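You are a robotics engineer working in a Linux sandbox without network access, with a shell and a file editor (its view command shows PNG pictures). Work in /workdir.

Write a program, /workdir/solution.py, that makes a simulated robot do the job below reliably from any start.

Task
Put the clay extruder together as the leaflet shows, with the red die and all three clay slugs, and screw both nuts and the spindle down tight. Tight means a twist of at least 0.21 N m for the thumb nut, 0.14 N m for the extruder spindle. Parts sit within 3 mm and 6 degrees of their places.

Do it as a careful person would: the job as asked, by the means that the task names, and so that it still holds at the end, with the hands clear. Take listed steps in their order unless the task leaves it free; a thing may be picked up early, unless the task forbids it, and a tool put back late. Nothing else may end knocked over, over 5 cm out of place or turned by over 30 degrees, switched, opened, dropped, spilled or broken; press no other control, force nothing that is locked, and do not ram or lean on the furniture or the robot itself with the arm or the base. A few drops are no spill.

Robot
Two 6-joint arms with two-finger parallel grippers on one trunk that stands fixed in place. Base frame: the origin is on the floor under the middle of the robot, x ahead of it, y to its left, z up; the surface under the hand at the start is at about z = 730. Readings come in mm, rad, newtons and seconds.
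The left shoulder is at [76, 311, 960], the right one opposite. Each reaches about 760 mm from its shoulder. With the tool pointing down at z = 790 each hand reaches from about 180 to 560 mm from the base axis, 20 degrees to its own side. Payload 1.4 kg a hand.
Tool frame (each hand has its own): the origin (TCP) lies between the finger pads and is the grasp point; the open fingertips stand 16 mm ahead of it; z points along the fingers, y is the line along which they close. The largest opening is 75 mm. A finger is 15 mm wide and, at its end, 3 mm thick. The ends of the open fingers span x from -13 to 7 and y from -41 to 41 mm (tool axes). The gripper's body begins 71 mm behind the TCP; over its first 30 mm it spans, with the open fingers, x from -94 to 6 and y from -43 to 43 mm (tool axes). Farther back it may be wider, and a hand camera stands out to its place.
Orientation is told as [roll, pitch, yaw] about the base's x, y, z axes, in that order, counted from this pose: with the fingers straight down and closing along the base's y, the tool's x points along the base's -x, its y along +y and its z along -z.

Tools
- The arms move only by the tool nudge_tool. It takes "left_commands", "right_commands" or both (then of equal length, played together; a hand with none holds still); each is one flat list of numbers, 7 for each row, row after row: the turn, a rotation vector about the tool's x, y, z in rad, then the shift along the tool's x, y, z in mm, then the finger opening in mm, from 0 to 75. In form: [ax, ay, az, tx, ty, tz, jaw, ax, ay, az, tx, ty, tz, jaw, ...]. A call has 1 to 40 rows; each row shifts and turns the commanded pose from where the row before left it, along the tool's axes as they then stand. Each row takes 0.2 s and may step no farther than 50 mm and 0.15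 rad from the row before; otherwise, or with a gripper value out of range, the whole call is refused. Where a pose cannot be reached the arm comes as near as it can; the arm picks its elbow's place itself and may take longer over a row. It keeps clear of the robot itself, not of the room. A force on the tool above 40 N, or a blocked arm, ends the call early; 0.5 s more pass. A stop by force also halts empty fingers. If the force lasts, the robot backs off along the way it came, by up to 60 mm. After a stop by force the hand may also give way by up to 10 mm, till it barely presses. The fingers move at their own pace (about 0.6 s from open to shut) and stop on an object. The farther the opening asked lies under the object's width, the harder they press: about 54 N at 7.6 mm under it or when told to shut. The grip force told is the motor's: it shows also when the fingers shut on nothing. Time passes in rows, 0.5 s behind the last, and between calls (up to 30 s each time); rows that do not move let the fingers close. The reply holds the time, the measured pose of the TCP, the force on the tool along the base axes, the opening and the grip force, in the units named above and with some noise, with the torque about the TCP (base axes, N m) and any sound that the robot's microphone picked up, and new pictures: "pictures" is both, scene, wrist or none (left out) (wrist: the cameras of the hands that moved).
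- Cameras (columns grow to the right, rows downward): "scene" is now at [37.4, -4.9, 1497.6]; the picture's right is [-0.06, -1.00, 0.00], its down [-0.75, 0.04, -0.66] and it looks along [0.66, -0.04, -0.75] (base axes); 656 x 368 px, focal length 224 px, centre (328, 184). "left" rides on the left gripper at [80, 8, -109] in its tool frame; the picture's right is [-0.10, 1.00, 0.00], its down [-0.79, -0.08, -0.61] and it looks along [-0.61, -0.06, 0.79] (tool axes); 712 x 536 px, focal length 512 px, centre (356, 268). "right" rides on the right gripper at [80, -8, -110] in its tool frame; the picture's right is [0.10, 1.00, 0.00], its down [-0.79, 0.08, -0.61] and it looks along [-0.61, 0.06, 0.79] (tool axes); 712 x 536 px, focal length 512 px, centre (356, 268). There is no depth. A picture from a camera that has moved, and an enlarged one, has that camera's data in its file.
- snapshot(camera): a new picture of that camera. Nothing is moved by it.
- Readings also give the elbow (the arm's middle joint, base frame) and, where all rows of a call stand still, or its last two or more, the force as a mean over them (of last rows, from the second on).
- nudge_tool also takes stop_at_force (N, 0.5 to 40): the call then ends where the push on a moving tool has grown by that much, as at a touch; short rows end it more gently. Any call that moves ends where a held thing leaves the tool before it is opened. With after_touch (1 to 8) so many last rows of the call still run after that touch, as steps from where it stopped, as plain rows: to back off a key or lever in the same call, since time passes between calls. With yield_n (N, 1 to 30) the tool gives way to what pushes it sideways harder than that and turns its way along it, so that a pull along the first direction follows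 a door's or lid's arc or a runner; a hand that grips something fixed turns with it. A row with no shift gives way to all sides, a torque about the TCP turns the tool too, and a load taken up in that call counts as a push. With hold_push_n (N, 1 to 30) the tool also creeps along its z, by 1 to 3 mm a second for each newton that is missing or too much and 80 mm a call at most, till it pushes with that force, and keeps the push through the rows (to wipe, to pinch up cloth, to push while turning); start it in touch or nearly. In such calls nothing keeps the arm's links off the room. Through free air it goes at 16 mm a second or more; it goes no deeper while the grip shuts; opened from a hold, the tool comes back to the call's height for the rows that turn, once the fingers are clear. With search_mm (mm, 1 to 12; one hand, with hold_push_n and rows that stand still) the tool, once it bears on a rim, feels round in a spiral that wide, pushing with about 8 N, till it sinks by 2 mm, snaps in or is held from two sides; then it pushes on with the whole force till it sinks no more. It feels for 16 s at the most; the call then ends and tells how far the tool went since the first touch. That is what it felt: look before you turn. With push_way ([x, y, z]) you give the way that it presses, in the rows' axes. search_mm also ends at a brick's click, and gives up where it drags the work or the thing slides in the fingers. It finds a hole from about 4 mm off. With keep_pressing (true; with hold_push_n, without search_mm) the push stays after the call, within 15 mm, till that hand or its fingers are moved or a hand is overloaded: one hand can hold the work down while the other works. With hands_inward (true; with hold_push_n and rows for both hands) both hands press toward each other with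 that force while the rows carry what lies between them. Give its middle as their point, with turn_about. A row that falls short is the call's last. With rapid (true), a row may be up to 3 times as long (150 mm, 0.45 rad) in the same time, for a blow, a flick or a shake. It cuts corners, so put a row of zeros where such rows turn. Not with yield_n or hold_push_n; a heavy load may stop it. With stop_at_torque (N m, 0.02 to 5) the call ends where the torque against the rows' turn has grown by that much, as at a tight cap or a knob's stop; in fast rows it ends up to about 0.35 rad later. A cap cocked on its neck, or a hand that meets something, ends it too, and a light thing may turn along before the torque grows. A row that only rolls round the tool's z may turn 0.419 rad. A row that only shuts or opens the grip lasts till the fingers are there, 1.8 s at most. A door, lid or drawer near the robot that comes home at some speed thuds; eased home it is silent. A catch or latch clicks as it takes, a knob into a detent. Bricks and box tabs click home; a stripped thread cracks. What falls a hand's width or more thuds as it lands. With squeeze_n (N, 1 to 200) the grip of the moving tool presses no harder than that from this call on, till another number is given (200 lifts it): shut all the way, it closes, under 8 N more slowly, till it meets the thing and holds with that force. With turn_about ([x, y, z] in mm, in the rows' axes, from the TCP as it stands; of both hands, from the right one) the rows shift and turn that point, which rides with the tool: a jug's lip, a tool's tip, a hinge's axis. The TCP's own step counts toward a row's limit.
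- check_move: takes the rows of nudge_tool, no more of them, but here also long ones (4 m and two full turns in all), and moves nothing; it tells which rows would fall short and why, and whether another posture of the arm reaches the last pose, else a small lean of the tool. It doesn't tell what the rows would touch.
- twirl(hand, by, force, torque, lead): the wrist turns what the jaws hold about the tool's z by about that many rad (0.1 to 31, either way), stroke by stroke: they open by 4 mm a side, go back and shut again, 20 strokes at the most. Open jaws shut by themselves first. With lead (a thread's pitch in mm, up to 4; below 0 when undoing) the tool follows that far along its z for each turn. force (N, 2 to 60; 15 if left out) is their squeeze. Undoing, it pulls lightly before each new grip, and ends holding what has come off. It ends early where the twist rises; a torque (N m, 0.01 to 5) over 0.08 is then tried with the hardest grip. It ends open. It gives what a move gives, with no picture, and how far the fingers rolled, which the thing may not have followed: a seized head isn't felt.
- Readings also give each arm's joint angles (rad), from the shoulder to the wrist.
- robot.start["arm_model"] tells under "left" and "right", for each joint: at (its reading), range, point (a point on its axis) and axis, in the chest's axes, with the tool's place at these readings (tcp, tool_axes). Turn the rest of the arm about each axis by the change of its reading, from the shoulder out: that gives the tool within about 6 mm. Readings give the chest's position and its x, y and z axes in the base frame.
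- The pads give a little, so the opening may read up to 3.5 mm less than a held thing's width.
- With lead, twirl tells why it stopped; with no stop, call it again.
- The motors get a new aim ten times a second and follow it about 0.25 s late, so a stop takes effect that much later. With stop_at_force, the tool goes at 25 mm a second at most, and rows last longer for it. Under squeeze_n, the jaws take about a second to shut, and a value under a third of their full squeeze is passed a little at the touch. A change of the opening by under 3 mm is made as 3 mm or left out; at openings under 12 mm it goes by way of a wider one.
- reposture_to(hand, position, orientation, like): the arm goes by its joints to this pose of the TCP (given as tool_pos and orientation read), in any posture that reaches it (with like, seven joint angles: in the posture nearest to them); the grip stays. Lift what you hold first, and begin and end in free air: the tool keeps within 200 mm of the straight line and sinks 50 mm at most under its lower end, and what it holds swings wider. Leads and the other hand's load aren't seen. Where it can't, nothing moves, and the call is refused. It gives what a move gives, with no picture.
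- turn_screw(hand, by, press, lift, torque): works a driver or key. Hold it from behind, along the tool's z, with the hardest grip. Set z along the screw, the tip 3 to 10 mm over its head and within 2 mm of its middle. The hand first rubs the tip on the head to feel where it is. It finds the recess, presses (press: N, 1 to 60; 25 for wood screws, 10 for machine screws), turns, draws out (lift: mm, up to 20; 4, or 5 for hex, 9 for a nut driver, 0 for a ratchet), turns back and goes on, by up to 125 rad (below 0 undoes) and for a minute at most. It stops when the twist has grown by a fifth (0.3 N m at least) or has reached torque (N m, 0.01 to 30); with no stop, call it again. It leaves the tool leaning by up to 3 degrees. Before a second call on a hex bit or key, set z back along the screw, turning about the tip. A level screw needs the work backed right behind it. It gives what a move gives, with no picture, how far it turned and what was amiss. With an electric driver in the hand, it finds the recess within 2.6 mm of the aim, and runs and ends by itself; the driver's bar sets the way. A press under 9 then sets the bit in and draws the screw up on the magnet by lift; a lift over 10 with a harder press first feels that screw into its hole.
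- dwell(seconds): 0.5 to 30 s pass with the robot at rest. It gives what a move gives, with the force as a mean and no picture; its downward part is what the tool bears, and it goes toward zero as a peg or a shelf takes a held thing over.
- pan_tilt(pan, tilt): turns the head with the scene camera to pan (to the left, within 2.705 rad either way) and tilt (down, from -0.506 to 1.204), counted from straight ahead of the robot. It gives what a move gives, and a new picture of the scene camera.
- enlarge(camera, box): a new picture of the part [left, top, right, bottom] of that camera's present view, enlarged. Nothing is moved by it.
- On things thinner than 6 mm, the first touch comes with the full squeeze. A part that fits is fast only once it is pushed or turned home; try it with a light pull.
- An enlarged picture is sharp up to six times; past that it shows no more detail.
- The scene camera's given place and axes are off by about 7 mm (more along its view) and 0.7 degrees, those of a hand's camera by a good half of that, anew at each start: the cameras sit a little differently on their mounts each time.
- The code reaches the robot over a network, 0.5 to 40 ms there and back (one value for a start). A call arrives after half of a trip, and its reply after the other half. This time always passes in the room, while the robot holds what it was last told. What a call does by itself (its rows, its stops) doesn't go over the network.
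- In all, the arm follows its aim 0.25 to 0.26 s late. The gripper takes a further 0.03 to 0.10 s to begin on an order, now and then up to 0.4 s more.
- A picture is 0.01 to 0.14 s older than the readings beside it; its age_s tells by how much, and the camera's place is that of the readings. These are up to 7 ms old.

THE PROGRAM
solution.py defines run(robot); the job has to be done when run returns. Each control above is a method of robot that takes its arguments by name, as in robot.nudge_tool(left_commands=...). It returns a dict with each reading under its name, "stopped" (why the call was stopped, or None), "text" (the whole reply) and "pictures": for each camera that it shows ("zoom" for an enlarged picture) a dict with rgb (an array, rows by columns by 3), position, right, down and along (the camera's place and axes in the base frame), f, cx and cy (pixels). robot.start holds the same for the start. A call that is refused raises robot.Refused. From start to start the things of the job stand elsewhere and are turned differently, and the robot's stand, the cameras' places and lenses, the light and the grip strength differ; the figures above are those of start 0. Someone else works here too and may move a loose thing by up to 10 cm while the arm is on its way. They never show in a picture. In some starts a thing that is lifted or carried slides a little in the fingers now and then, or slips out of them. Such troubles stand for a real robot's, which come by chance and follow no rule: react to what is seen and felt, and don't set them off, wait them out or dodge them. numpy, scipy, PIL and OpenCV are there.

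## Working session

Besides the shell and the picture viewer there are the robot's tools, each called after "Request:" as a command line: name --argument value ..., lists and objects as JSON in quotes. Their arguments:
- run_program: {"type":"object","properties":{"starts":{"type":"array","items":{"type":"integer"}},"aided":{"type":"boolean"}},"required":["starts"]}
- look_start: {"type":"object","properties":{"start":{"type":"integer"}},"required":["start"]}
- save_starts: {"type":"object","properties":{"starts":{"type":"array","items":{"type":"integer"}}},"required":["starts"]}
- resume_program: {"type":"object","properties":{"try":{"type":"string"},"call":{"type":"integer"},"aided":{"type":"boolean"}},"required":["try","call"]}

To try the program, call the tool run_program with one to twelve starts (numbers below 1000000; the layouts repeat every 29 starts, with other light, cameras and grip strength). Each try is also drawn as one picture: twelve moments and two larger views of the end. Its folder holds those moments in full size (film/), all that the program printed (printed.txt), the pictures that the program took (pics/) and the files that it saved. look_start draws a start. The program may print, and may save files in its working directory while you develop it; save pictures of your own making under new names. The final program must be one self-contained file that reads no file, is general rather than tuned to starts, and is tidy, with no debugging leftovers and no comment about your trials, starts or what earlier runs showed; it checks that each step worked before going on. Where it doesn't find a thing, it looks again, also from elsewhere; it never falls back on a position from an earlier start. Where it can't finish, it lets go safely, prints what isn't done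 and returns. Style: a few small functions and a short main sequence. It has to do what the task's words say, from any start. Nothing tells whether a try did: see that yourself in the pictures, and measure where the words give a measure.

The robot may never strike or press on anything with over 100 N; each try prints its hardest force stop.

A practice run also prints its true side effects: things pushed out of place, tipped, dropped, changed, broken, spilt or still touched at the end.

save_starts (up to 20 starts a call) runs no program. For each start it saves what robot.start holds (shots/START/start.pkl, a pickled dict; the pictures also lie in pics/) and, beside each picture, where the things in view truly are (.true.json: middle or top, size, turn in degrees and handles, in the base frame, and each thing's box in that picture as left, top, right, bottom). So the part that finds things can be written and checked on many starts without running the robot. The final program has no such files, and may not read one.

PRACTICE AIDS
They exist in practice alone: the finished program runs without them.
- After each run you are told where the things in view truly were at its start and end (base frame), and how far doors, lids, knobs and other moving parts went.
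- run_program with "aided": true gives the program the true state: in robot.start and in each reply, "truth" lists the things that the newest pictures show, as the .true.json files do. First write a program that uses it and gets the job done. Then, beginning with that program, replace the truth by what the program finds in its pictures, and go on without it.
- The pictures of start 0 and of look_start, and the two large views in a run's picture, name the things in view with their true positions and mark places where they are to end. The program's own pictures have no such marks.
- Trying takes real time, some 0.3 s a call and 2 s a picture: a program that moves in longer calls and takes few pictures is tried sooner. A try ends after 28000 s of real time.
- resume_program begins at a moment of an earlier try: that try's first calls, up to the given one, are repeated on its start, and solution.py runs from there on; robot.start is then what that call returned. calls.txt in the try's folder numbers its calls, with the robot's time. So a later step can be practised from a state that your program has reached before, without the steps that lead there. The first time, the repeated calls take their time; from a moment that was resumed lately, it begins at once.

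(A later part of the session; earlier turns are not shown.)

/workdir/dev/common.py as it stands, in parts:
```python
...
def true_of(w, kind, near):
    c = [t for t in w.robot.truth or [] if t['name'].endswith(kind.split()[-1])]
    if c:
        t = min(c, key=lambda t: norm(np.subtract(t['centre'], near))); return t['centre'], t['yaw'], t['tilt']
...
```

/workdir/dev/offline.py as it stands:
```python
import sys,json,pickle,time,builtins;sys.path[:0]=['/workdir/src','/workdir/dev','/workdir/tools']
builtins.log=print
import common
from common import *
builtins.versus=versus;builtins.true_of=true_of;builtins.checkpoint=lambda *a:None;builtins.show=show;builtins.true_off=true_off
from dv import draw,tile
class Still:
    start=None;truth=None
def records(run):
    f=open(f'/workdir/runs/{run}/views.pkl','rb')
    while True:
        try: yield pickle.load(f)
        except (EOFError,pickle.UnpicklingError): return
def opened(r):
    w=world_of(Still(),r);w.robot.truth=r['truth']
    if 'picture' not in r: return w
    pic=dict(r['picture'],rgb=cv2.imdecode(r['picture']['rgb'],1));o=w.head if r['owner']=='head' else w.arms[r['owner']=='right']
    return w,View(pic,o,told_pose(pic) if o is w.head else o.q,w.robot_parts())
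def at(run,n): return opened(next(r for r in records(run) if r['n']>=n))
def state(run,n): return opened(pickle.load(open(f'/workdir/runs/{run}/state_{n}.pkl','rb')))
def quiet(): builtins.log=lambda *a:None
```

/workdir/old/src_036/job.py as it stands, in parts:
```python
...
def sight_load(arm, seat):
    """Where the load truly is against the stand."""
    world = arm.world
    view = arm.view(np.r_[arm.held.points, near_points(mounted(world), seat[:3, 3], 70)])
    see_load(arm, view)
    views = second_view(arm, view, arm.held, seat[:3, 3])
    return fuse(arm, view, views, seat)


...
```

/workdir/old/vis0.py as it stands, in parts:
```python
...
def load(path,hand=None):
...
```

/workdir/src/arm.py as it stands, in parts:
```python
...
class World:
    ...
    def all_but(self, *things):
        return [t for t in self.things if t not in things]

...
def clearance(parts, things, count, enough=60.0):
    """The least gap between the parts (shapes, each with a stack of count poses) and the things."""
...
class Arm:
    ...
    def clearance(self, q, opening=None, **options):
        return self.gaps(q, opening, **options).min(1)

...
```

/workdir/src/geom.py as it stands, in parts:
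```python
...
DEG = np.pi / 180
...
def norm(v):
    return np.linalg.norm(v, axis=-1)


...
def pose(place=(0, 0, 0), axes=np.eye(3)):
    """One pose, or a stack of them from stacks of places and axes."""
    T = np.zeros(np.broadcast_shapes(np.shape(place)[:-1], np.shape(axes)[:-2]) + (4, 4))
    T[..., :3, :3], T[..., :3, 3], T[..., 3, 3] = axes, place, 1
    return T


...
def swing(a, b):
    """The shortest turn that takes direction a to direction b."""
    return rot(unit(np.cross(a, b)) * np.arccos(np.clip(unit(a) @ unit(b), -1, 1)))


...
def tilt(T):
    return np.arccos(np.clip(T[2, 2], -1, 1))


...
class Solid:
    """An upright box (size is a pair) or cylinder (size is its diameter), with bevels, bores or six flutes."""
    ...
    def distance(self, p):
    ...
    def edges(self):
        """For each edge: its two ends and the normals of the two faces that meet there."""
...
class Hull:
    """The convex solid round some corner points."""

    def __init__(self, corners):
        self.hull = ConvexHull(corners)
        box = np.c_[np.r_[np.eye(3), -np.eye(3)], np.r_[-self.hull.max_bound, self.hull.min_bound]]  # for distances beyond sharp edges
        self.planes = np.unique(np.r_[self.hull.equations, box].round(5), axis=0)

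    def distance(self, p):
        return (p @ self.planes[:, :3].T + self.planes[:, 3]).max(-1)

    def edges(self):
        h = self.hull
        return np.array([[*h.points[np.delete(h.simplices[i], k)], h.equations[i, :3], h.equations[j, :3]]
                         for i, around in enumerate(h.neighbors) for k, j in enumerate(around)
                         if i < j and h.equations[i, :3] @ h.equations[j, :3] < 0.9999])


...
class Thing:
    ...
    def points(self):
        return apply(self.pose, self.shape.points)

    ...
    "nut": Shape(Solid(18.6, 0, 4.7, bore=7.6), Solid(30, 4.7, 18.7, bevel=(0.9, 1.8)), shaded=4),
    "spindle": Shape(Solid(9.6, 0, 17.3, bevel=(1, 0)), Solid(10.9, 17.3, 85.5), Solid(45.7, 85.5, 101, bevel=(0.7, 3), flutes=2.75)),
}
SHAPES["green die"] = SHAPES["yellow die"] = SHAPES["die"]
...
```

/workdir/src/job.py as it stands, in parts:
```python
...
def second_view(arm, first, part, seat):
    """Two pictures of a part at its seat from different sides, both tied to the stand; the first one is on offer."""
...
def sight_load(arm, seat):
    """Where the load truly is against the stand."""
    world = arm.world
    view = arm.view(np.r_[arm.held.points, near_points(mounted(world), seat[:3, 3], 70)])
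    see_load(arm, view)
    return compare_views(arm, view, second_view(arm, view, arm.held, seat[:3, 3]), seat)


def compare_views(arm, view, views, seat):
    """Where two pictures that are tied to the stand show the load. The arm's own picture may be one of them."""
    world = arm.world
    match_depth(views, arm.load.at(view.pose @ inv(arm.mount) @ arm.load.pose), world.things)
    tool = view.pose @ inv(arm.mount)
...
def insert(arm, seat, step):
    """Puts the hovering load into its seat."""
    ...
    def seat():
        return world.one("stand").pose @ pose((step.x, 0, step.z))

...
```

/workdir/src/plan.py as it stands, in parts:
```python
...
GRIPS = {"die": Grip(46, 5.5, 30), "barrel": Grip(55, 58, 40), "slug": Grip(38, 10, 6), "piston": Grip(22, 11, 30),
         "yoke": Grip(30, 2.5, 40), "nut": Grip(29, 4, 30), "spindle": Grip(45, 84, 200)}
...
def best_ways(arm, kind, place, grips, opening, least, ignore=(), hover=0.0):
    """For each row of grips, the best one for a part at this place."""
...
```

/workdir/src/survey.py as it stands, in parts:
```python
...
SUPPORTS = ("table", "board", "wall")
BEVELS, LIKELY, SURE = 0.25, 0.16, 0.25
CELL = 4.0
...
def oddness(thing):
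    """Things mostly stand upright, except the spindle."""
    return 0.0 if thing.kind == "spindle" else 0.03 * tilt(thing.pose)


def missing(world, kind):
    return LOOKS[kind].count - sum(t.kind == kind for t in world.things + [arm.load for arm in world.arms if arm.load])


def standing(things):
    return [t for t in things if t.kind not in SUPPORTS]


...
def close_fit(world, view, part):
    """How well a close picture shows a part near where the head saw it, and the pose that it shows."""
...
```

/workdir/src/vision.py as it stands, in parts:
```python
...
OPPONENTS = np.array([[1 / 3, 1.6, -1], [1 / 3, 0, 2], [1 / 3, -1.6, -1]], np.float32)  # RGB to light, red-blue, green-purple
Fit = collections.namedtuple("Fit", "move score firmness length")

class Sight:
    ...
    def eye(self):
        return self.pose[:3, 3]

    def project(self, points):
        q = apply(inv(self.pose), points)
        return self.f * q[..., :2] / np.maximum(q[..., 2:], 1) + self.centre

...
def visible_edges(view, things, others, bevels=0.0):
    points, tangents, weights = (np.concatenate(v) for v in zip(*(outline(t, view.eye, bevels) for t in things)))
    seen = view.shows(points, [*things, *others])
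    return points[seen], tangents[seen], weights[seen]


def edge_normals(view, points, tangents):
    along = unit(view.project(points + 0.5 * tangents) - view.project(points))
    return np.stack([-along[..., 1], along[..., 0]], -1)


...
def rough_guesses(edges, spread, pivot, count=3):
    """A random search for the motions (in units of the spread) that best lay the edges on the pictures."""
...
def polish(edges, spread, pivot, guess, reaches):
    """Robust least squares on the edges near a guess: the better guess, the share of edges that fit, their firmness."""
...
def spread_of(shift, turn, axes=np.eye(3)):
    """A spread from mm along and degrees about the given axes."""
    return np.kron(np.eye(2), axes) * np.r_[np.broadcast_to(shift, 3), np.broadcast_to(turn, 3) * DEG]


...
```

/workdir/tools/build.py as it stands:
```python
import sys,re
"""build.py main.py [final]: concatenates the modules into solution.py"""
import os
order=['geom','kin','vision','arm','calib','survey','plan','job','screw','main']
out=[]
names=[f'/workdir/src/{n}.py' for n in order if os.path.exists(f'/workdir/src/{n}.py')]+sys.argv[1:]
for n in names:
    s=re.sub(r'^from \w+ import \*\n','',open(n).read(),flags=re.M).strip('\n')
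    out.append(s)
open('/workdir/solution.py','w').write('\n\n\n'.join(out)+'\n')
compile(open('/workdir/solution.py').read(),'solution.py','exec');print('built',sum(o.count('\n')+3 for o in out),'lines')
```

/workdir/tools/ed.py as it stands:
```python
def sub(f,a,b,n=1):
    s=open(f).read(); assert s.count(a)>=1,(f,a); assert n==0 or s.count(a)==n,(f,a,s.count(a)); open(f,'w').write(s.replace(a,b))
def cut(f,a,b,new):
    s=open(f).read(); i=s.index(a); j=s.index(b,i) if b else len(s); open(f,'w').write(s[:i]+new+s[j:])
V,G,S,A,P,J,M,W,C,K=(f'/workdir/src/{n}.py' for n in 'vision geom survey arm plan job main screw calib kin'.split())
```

View /workdir/runs/038_start59/film.png

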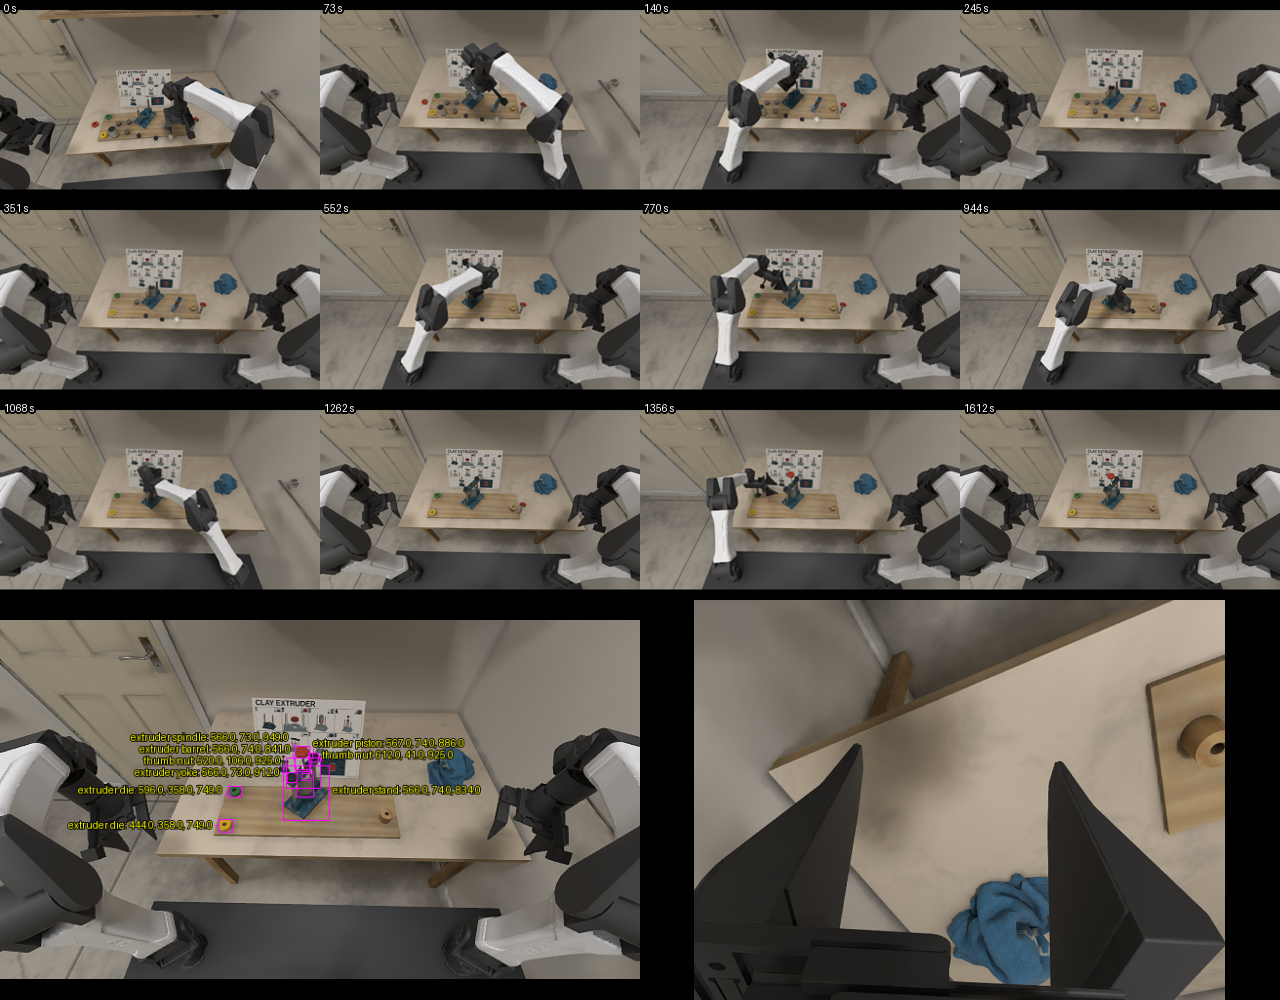

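```bash
cd /workdir; cat > tools/final.py <<'E'
"""final.py [out]: the modules as one file, without the logging"""
import re,sys,ast,collections
order=['geom','kin','vision','arm','calib','survey','plan','job','screw','main']
HEAD='''"""Puts the clay extruder together as the leaflet shows, and screws its nuts and spindle down.

The parts are known by their shapes, and found by laying those shapes on the edges in the pictures. The arms first
learn their own errors from pictures of the stand. Then, part by part: one hand takes it, both hands' cameras line it
up over its seat, and it is lowered, let go and looked at again. A step that goes wrong starts over with a fresh look.
"""
'''
parts=[]
for n in order:
    s=re.sub(r'^from \w+ import \*\n','',open(f'/workdir/src/{n}.py').read(),flags=re.M)
    parts.append(re.sub(r'^ +(log|checkpoint)\(.*\n','',s,flags=re.M).strip('\n'))
text=HEAD+'\n\n\n'.join(parts)+'\n';out=sys.argv[1] if len(sys.argv)>1 else '/workdir/solution.py'
open(out,'w').write(text);tree=ast.parse(text)
uses=collections.Counter([n.id for n in ast.walk(tree) if isinstance(n,ast.Name) and isinstance(n.ctx,ast.Load)]+[n.attr for n in ast.walk(tree) if isinstance(n,ast.Attribute) and isinstance(n.ctx,ast.Load)])
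defs={n.name for n in ast.walk(tree) if isinstance(n,(ast.FunctionDef,ast.ClassDef))}|{n.id for n in ast.walk(tree) if isinstance(n,ast.Name) and isinstance(n.ctx,ast.Store)}|{n.attr for n in ast.walk(tree) if isinstance(n,ast.Attribute) and isinstance(n.ctx,ast.Store)}
print('unused',[d for d in defs if not uses[d]])
import builtins
args={a.arg for n in ast.walk(tree) if isinstance(n,ast.arguments) for a in n.args+n.kwonlyargs+[x for x in (n.vararg,n.kwarg) if x]}
imps={(a.asname or a.name) for n in ast.walk(tree) if isinstance(n,(ast.Import,ast.ImportFrom)) for a in n.names}|{n.name for n in ast.walk(tree) if isinstance(n,ast.ExceptHandler)}
print('undefined',{n.id for n in ast.walk(tree) if isinstance(n,ast.Name) and n.id not in defs|args|imps and not hasattr(builtins,n.id)})
for f in ast.walk(tree):
    if isinstance(f,ast.FunctionDef):
        loads={n.id for n in ast.walk(f) if isinstance(n,ast.Name) and isinstance(n.ctx,ast.Load)}
        idle=({n.id for n in ast.walk(f) if isinstance(n,ast.Name) and isinstance(n.ctx,ast.Store)}|{a.arg for a in f.args.args})-loads-{'_','self'}
        if idle: print('idle',f.name,idle)
lines=text.split('\n');print(len(lines),'lines; over 140:',sum(len(l)>140 for l in lines),'over 130:',sum(len(l)>130 for l in lines),'over 120:',sum(len(l)>120 for l in lines))
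E
python tools/final.py /tmp/final.py; grep -n "#" /tmp/final.py | grep -v -- "# ---" | cut -c1-190; awk 'length>135 {print FILENAME": "FNR": "$0}' /tmp/final.py | cut -c1-220
```

```text
unused ['_']
undefined set()
idle compare_views {'seat'}
1955 lines; over 140: 15 over 130: 24 over 120: 76
150:        box = np.c_[np.r_[np.eye(3), -np.eye(3)], np.r_[-self.hull.max_bound, self.hull.min_bound]]  # for distances beyond sharp edges
248:PLATE = 12.0  # the thickness of the board and of the stand's foot
279:FINGER_SECTIONS = [(15.5, -6.5, 3), (-12.6, -28.5, 7.4), (-36, -52, 17), (-45, -68, 21), (-51, -88, 24), (-60, -88, 24)]  # z, far x, thickness
345:OPPONENTS = np.array([[1 / 3, 1.6, -1], [1 / 3, 0, 2], [1 / 3, -1.6, -1]], np.float32)  # RGB to light, red-blue, green-purple
549:TRAVEL = np.array([450.0, 450, 350, 220, 220, 130])  # about how far the hand moves for a rad of each joint
813:PLAY = spread_of(0.7, 0.15)  # what no model of the errors tells
922:Look = collections.namedtuple("Look", "count solid colour leeway tilts")  # one solid's colour against the table's; degrees
1246:Grip = collections.namedtuple("Grip", "width lowest squeeze")  # lowest: the fingertips' height over the part's foot
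1249:PAD = pose((0, 0, 9))  # the middle of the fingertips' pads
1251:BACKS = ((0, 4), (12, 7), (30, 10), (55, 12), (85, 12), (120, 12))  # mm back from a grip, and the gap wanted there
1252:SKEWS = [(0, 0), (-14, 0), (14, 0), (0, 4), (-14, 4), (14, 4), (-22, 4), (22, 4)]  # degrees of roll, mm higher
1253:LOOK_FROM = 55  # mm back from a grip
1254:Way = collections.namedtuple("Way", "merit grip back rise")  # how far the open hand must go back, and the loaded one up
1255:Choice = collections.namedtuple("Choice", "merit arm part way grips")  # grips: those that the way to take a part allows later
1277:        rows += [(pitch, yaw * DEG, 13.0) for pitch in PITCHES[::2] for yaw in range(15, 180, 15)]  # by the bush
1395:    pad, axes, found = (tool @ PAD)[:3, 3], tool[:3, :3] @ rot(-34 * DEG * Y), []  # z: the hand camera's line of sight
1424:    if score < max(0.65 - 0.15 * (doubted + (part.kind in ("nut", "spindle"))), 0.4):  # grooves blur an outline
1580:JOINT_PLAY = np.array([0.3, 0.3, 0.4, 1.3, 1.1, 1.1]) * DEG  # how far the joints may stand from their corrected readings
1581:PUSH = 9.0  # N at which a part counts as caught
1766:Thread = collections.namedtuple("Thread", "lead length torque")  # mm a turn, mm from first bite to tight, N m to stop at
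1768:STROKE_GAP = 13  # how much wider than the knob the fingers open between strokes
/tmp/final.py: 279: FINGER_SECTIONS = [(15.5, -6.5, 3), (-12.6, -28.5, 7.4), (-36, -52, 17), (-45, -68, 21), (-51, -88, 24), (-60, -88, 24)]  # z, far x, thickness
/tmp/final.py: 300: FOREARM = Shape(Hull([(x, y, z + rise) for x, rise in ((-40, 0), (60, 55), (280, 60)) for y in (-40, 40) for z in (-38, 38)]), spacing=10)
/tmp/final.py: 414:     return image * np.median((sample + 1.0) / (cv2.resize(image, sample.shape[1::-1], interpolation=cv2.INTER_AREA) + 1.0)).astype(np.float32)
/tmp/final.py: 426:     weights = shape.lengths * np.where(front1 != front2, 1.0, front1 * np.select([shape.bend > 70 * DEG, shape.bend > 40 * DEG], [0.4, bevels]))
/tmp/final.py: 529:     tries = [polish(edges, spread, pivot, guess, (6, 4)) for guess in [np.zeros(6)] + (rough_guesses(edges, spread, pivot) if guessing else [])]
/tmp/final.py: 624:         tiles = [exposed_like(p["rgb"], self.lens["rgb"][top:bottom, left:right]) for p, ((left, top), (right, bottom)) in zip(pictures, boxes)]
/tmp/final.py: 706:         return np.c_[clearance(moving, self.world.all_but(*ignore), len(q), enough), np.minimum(clearance(moving, robot, len(q), enough), own)]
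/tmp/final.py: 991:     insides = (0.3 - t.distance(points * [1, 1, 0] + (t.pose[2, 3] + PLATE / 2) * Z) / 1.5 for t in world.things if t.kind in ("board", "stand"))
/tmp/final.py: 1032:     turned = [part.at(shifted(axes, part.middle - apply(axes, part.shape.middle))) for axes in resting_axes(part.kind) if part.kind in ROUND]
/tmp/final.py: 1034:         spread = spread_of([2.5, 2.5, 4], 0, swing(Z, ray)) + spread_of(0, {"yoke": 3, "spindle": [2, 2, 20]}.get(part.kind, 6), guess.pose[:3, :3])
/tmp/final.py: 1036:             result = fit([view], [guess.in_the_air()], share * spread, others, edges_of=functools.partial(visible_edges, bevels=BEVELS), guessing=share == 1)
/tmp/final.py: 1040:         found.append(((result.score - 0.3) * shown ** 0.6 - abs(oddness(guess) - oddness(part)) * (tilt(guess.pose) > tilt(part.pose)) - 0.01 * max(floating - 7, 0), result.score, guess.pose))
/tmp/final.py: 1098:             found = fit([self.view], [thing.in_the_air()], spread, others, edges_of=functools.partial(visible_edges, bevels=BEVELS), guessing=share * size > 1.5)
/tmp/final.py: 1137:             if missing(self.world, kind) and all(t.distance(thing.middle) > 3 + 35 * (t.kind == "leaflet") for t in standing(self.world.things)):
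/tmp/final.py: 1217:         choices = [(arm, q) for arm in world.arms for spot in spots[:8] for q in viewpoints(arm, spot, 300, 450, 45, 100, steepest=-0.6)[:4]]
/tmp/final.py: 1348:         puts = best_ways(arm, part.kind, goal, np.array([c.grips for c in group]), GRIPS[part.kind].width + 4, 30, [part, arm.other], hover)
/tmp/final.py: 1349:         found += [c._replace(merit=0.7 * min(c.merit, put.merit) + 0.15 * (c.merit + put.merit)) for c, put in zip(group, puts) if put.merit]
```

```bash
cd /workdir; cp -r src old/src_038; PYTHONPATH=tools python - <<'E'
from ed import *
sub(G,'''FINGER_SECTIONS = [(15.5, -6.5, 3), (-12.6, -28.5, 7.4), (-36, -52, 17), (-45, -68, 21), (-51, -88, 24), (-60, -88, 24)]  # z, far x, thickness
''','''# along a finger: z, the x of its slanting side, and its thickness
FINGER_SECTIONS = [(15.5, -6.5, 3), (-12.6, -28.5, 7.4), (-36, -52, 17), (-45, -68, 21), (-51, -88, 24), (-60, -88, 24)]
''')
sub(G,'''        box = np.c_[np.r_[np.eye(3), -np.eye(3)], np.r_[-self.hull.max_bound, self.hull.min_bound]]  # for distances beyond sharp edges
''','''        box = np.c_[np.r_[np.eye(3), -np.eye(3)], np.r_[-self.hull.max_bound, self.hull.min_bound]]
''')
sub(G,'''"""The convex solid round some corner points."""''','''"""The convex solid round some corner points. The box round it keeps distances fair beyond its sharp edges."""''')
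sub(G,'''Solid(10.9, 17.3, 85.5), Solid(45.7''','''Solid(10.9, 17.3, 85.5),
                     Solid(45.7''')
sub(K,'''(280, 60)) for y in (-40, 40)''','''(280, 60))
                      for y in (-40, 40)''')
sub(V,'''    return image * np.median((sample + 1.0) / (cv2.resize(image, sample.shape[1::-1], interpolation=cv2.INTER_AREA) + 1.0)).astype(np.float32)
''','''    shrunk = cv2.resize(image, sample.shape[1::-1], interpolation=cv2.INTER_AREA)
    return image * np.median((sample + 1.0) / (shrunk + 1.0)).astype(np.float32)
''')
sub(V,'''    weights = shape.lengths * np.where(front1 != front2, 1.0, front1 * np.select([shape.bend > 70 * DEG, shape.bend > 40 * DEG], [0.4, bevels]))
''','''    creases = np.select([shape.bend > 70 * DEG, shape.bend > 40 * DEG], [0.4, bevels])
    weights = shape.lengths * np.where(front1 != front2, 1.0, front1 * creases)
''')
sub(V,'''    tries = [polish(edges, spread, pivot, guess, (6, 4)) for guess in [np.zeros(6)] + (rough_guesses(edges, spread, pivot) if guessing else [])]
''','''    guesses = [np.zeros(6)] + (rough_guesses(edges, spread, pivot) if guessing else [])
    tries = [polish(edges, spread, pivot, guess, (6, 4)) for guess in guesses]
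''')
sub(V,'''def edge_normals(''','''def bevelled_edges(view, things, others):
    return visible_edges(view, things, others, BEVELS)


def edge_normals(''')
sub(V,'''Fit = collections''','''BEVELS = 0.25  # how much a blunt crease counts against an outline
Fit = collections''')
sub(S,'BEVELS, LIKELY, SURE = 0.25, 0.16, 0.25','LIKELY, SURE = 0.16, 0.25  # evidence for a thing')
for f in (S,J): sub(f,'functools.partial(visible_edges, bevels=BEVELS)','bevelled_edges',0)
import re
s=open(S).read();s=re.sub(r'visible_edges\(([^\n]*?), BEVELS\)',r'bevelled_edges(\1)',s);open(S,'w').write(s)
sub(A,'''self.lens["rgb"][top:bottom, left:right]) for p, (''','''self.lens["rgb"][top:bottom, left:right])
                 for p, (''')
sub(A,'''        return np.c_[clearance(moving, self.world.all_but(*ignore), len(q), enough), np.minimum(clearance(moving, robot, len(q), enough), own)]
''','''        return np.c_[clearance(moving, self.world.all_but(*ignore), len(q), enough),
                     np.minimum(clearance(moving, robot, len(q), enough), own)]
''')
sub(S,'''/ 1.5 for t in world.things if t.kind in ("board", "stand"))''','''/ 1.5
               for t in world.things if t.kind in ("board", "stand"))''')
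sub(S,'''part.shape.middle))) for axes in resting_axes''','''part.shape.middle)))
              for axes in resting_axes''')
sub(S,'''        spread = spread_of([2.5, 2.5, 4], 0, swing(Z, ray)) + spread_of(0, {"yoke": 3, "spindle": [2, 2, 20]}.get(part.kind, 6), guess.pose[:3, :3])
''','''        turns = {"yoke": 3, "spindle": [2, 2, 20]}.get(part.kind, 6)
        spread = spread_of([2.5, 2.5, 4], 0, swing(Z, ray)) + spread_of(0, turns, guess.pose[:3, :3])
''')
sub(S,'''        found.append(((result.score - 0.3) * shown ** 0.6 - abs(oddness(guess) - oddness(part)) * (tilt(guess.pose) > tilt(part.pose)) - 0.01 * max(floating - 7, 0), result.score, guess.pose))
''','''        doubt = max(oddness(guess) - oddness(part), 0) + 0.01 * max(floating - 7, 0)
        found.append(((result.score - 0.3) * shown ** 0.6 - doubt, result.score, guess.pose))
''')
sub(S,'''            if missing(self.world, kind) and all(t.distance(thing.middle) > 3 + 35 * (t.kind == "leaflet") for t in standing(self.world.things)):
''','''            free = all(t.distance(thing.middle) > 3 + 35 * (t.kind == "leaflet") for t in standing(self.world.things))
            if free and missing(self.world, kind):
''')
sub(S,'''for spot in spots[:8] for q in viewpoints''','''for spot in spots[:8]
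                   for q in viewpoints''')
sub(P,'''        puts = best_ways(arm, part.kind, goal, np.array([c.grips for c in group]), GRIPS[part.kind].width + 4, 30, [part, arm.other], hover)
        found += [c._replace(merit=0.7 * min(c.merit, put.merit) + 0.15 * (c.merit + put.merit)) for c, put in zip(group, puts) if put.merit]
''','''        grips, opening = np.array([c.grips for c in group]), GRIPS[part.kind].width + 4
        puts = best_ways(arm, part.kind, goal, grips, opening, 30, [part, arm.other], hover)
        found += [c._replace(merit=0.7 * min(c.merit, put.merit) + 0.15 * (c.merit + put.merit))
                  for c, put in zip(group, puts) if put.merit]
''')
sub(J,'''    return compare_views(arm, view, second_view(arm, view, arm.held, seat[:3, 3]), seat)


def compare_views(arm, view, views, seat):
    """Where two pictures that are tied to the stand show the load. The arm's own picture may be one of them."""
    world = arm.world
''','''    views = second_view(arm, view, arm.held, seat[:3, 3])
''')
E
python tools/final.py /tmp/final.py; awk 'length>126 {print FNR": "$0}' /tmp/final.py | cut -c1-220; grep -n "BEVELS" src/*.py | cut -c1-150; diff <(cat old/src_038/survey.py) src/survey.py | grep "^[<>]" | cut -c1-170 | head -50
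```

```text
unused ['_']
undefined set()
1971 lines; over 140: 0 over 130: 5 over 120: 57
132:         walls += [(self.bore, at, -1, [(-self.mouth, self.high), (0, self.high - self.mouth), (0, self.low)]) for at in self.bores_at]
189:         grid = np.stack(np.meshgrid(*map(np.arange, self.points.min(0), self.points.max(0), [step / 2] * 3)), -1).reshape(-1, 3)
472:     return steps[2:-2][best[1]] + np.clip(fine, -0.25, 0.25), np.minimum(contrast[:, 1:-1][best] / 0.05, 1) * (merit[best] > 0)
700:         return [Thing("robot", T, shape) for shape, T in [*zip((UPPER_ARM, FOREARM, WRIST), limbs), *hand_parts(tool, self.opening)]]
713:         hand = hand_parts(tool, self.opening if opening is None else opening) + ([(load.shape, tool @ load.pose)] if load else [])
717:         own = clearance([(shape, inv(upper) @ T) for shape, T in hand], [Thing("robot", np.eye(4), UPPER_ARM)], len(q), enough)
837:     found = fit(views, [Thing("robot", np.eye(4), PALM)], spread_of([3, 2, 5], 0.5, arm.mount[:3, :3]), pivot=arm.mount[:3, 3],
921:         worth = [np.log(np.diag(calibration.likely_motions(arm, q, stand))).sum() - norm((q - arm.q) * TRAVEL) / 250 for q in choices]
956: GRID = np.stack(np.meshgrid(np.arange(200, 900, CELL), np.arange(-600, 600, CELL), [TABLE_Z + 28], indexing="ij"), -1)[:, :, 0]
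1073:         return np.exp(-0.25 * norm((lookup(self.view.colours, pixels) - self.table - LOOKS[kind].colour) / LOOKS[kind].leeway) ** 2)
1115:             found = fit([self.view], [thing.in_the_air()], spread, others, edges_of=bevelled_edges, guessing=share * size > 1.5)
1149:         self.world.things.append(self.polished(Thing("board", turn(Z, yaws[k], GRID[i, j] - SHAPES["board"].middle)), 0, 0.01))
1189:     return goal @ turn(Z, np.pi * (T[0, 0] < 0) if kind in ("yoke", "stand") else np.arctan2(T[1, 0] - T[0, 1], T[0, 0] + T[1, 1]))
1195:     view = world.head.mosaic(np.array(list(itertools.product((x - 230, x + 290), (y - 520, y + 520), (TABLE_Z, TABLE_Z + 70)))))
1631:         seen = min(telling(sight, [part], group + loose, depth, foot, 60), telling(sight, group, loose + [part], depth, seat, 70))
src/survey.py:47:    return outline(Thing(kind, np.eye(4), resting=False), np.array([-400, 200, 800]), BEVELS)[2].sum()
src/survey.py:101:        points, tangents, weights = outline(thing.in_the_air(), view.eye, BEVELS)
src/vision.py:7:BEVELS = 0.25  # how much a blunt crease counts against an outline
src/vision.py:104:    return visible_edges(view, things, others, BEVELS)
< BEVELS, LIKELY, SURE = 0.25, 0.16, 0.25
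> LIKELY, SURE = 0.16, 0.25  # evidence for a thing
<     insides = (0.3 - t.distance(points * [1, 1, 0] + (t.pose[2, 3] + PLATE / 2) * Z) / 1.5 for t in world.things if t.kind in ("board", "stand"))
>     insides = (0.3 - t.distance(points * [1, 1, 0] + (t.pose[2, 3] + PLATE / 2) * Z) / 1.5
>                for t in world.things if t.kind in ("board", "stand"))
<     turned = [part.at(shifted(axes, part.middle - apply(axes, part.shape.middle))) for axes in resting_axes(part.kind) if part.kind in ROUND]
>     turned = [part.at(shifted(axes, part.middle - apply(axes, part.shape.middle)))
>               for axes in resting_axes(part.kind) if part.kind in ROUND]
<         spread = spread_of([2.5, 2.5, 4], 0, swing(Z, ray)) + spread_of(0, {"yoke": 3, "spindle": [2, 2, 20]}.get(part.kind, 6), guess.pose[:3, :3])
>         turns = {"yoke": 3, "spindle": [2, 2, 20]}.get(part.kind, 6)
>         spread = spread_of([2.5, 2.5, 4], 0, swing(Z, ray)) + spread_of(0, turns, guess.pose[:3, :3])
<             result = fit([view], [guess.in_the_air()], share * spread, others, edges_of=functools.partial(visible_edges, bevels=BEVELS), guessing=share == 1)
>             result = fit([view], [guess.in_the_air()], share * spread, others, edges_of=bevelled_edges, guessing=share == 1)
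<         shown = visible_edges(view, [guess.in_the_air()], others, BEVELS)[2].sum() / girth(part.kind)
>         shown = bevelled_edges(view, [guess.in_the_air()], others)[2].sum() / girth(part.kind)
<         found.append(((result.score - 0.3) * shown ** 0.6 - abs(oddness(guess) - oddness(part)) * (tilt(guess.pose) > tilt(part.pose)) - 0.01 * max(floating - 7, 0), re
>         doubt = max(oddness(guess) - oddness(part), 0) + 0.01 * max(floating - 7, 0)
>         found.append(((result.score - 0.3) * shown ** 0.6 - doubt, result.score, guess.pose))
<         points, tangents, weights = visible_edges(view, [thing.in_the_air()], others, BEVELS)
>         points, tangents, weights = bevelled_edges(view, [thing.in_the_air()], others)
<             found = fit([self.view], [thing.in_the_air()], spread, others, edges_of=functools.partial(visible_edges, bevels=BEVELS), guessing=share * size > 1.5)
>             found = fit([self.view], [thing.in_the_air()], spread, others, edges_of=bevelled_edges, guessing=share * size > 1.5)
<         shown = visible_edges(self.view, [thing.in_the_air()], self.world.all_but(thing), BEVELS)[2].sum() / girth(thing.kind)
>         shown = bevelled_edges(self.view, [thing.in_the_air()], self.world.all_but(thing))[2].sum() / girth(thing.kind)
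<                     edges_of=functools.partial(visible_edges, bevels=BEVELS), guessing=False)
>                     edges_of=bevelled_edges, guessing=False)
<             if missing(self.world, kind) and all(t.distance(thing.middle) > 3 + 35 * (t.kind == "leaflet") for t in standing(self.world.things)):
>             free = all(t.distance(thing.middle) > 3 + 35 * (t.kind == "leaflet") for t in standing(self.world.things))
>             if free and missing(self.world, kind):
<         choices = [(arm, q) for arm in world.arms for spot in spots[:8] for q in viewpoints(arm, spot, 300, 450, 45, 100, steepest=-0.6)[:4]]
>         choices = [(arm, q) for arm in world.arms for spot in spots[:8]
>                    for q in viewpoints(arm, spot, 300, 450, 45, 100, steepest=-0.6)[:4]]
```

```bash
cd /workdir; cat > /tmp/lk.py <<'E'
import sys,glob;sys.path.insert(0,'/workdir/dev')
from offline import *
quiet();n=0;margins=[]
for d in sorted(glob.glob('/workdir/runs/03[6-7]_*'))[int(sys.argv[1])::2]:
    run=d.split('/')[-1]
    for r in records(run):
        if r['by']!='look_at': continue
        w,v=opened(r);part=min((t for t in w.things if t.kind in GRIPS and t.resting),key=lambda t:norm(v.project(t.middle)-v.size/2)+ (v.pose[:3,2]@(t.middle-v.eye)<50)*1e4+norm(t.middle-v.eye)*.5)
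        if part.kind not in('nut','piston','slug'): continue
        tr=true_of(w,part.kind,part.middle)
        if not tr or norm(part.middle-tr[0])>25: continue
        s,T=close_fit(w,v,part);n+=1
        if abs(tilt(T)/DEG-tr[2])>6: print(run,r['n'],part.kind,'head',round(tilt(part.pose)/DEG),'fit',round(tilt(T)/DEG),'true',tr[2],round(s,2),flush=True)
print(n)
E
(OMP_NUM_THREADS=1 python /tmp/lk.py 0 > /tmp/l0.txt 2>&1 &); OMP_NUM_THREADS=1 timeout 570 python /tmp/lk.py 1; sleep 15; cat /tmp/l0.txt; python tools/build.py dev/common.py
```

```text
037_start65 608 nut head 0 fit 14 true 0 0.72
037_start84 585 nut head 43 fit 31 true 44 0.74
94
80
built 2087 lines
```

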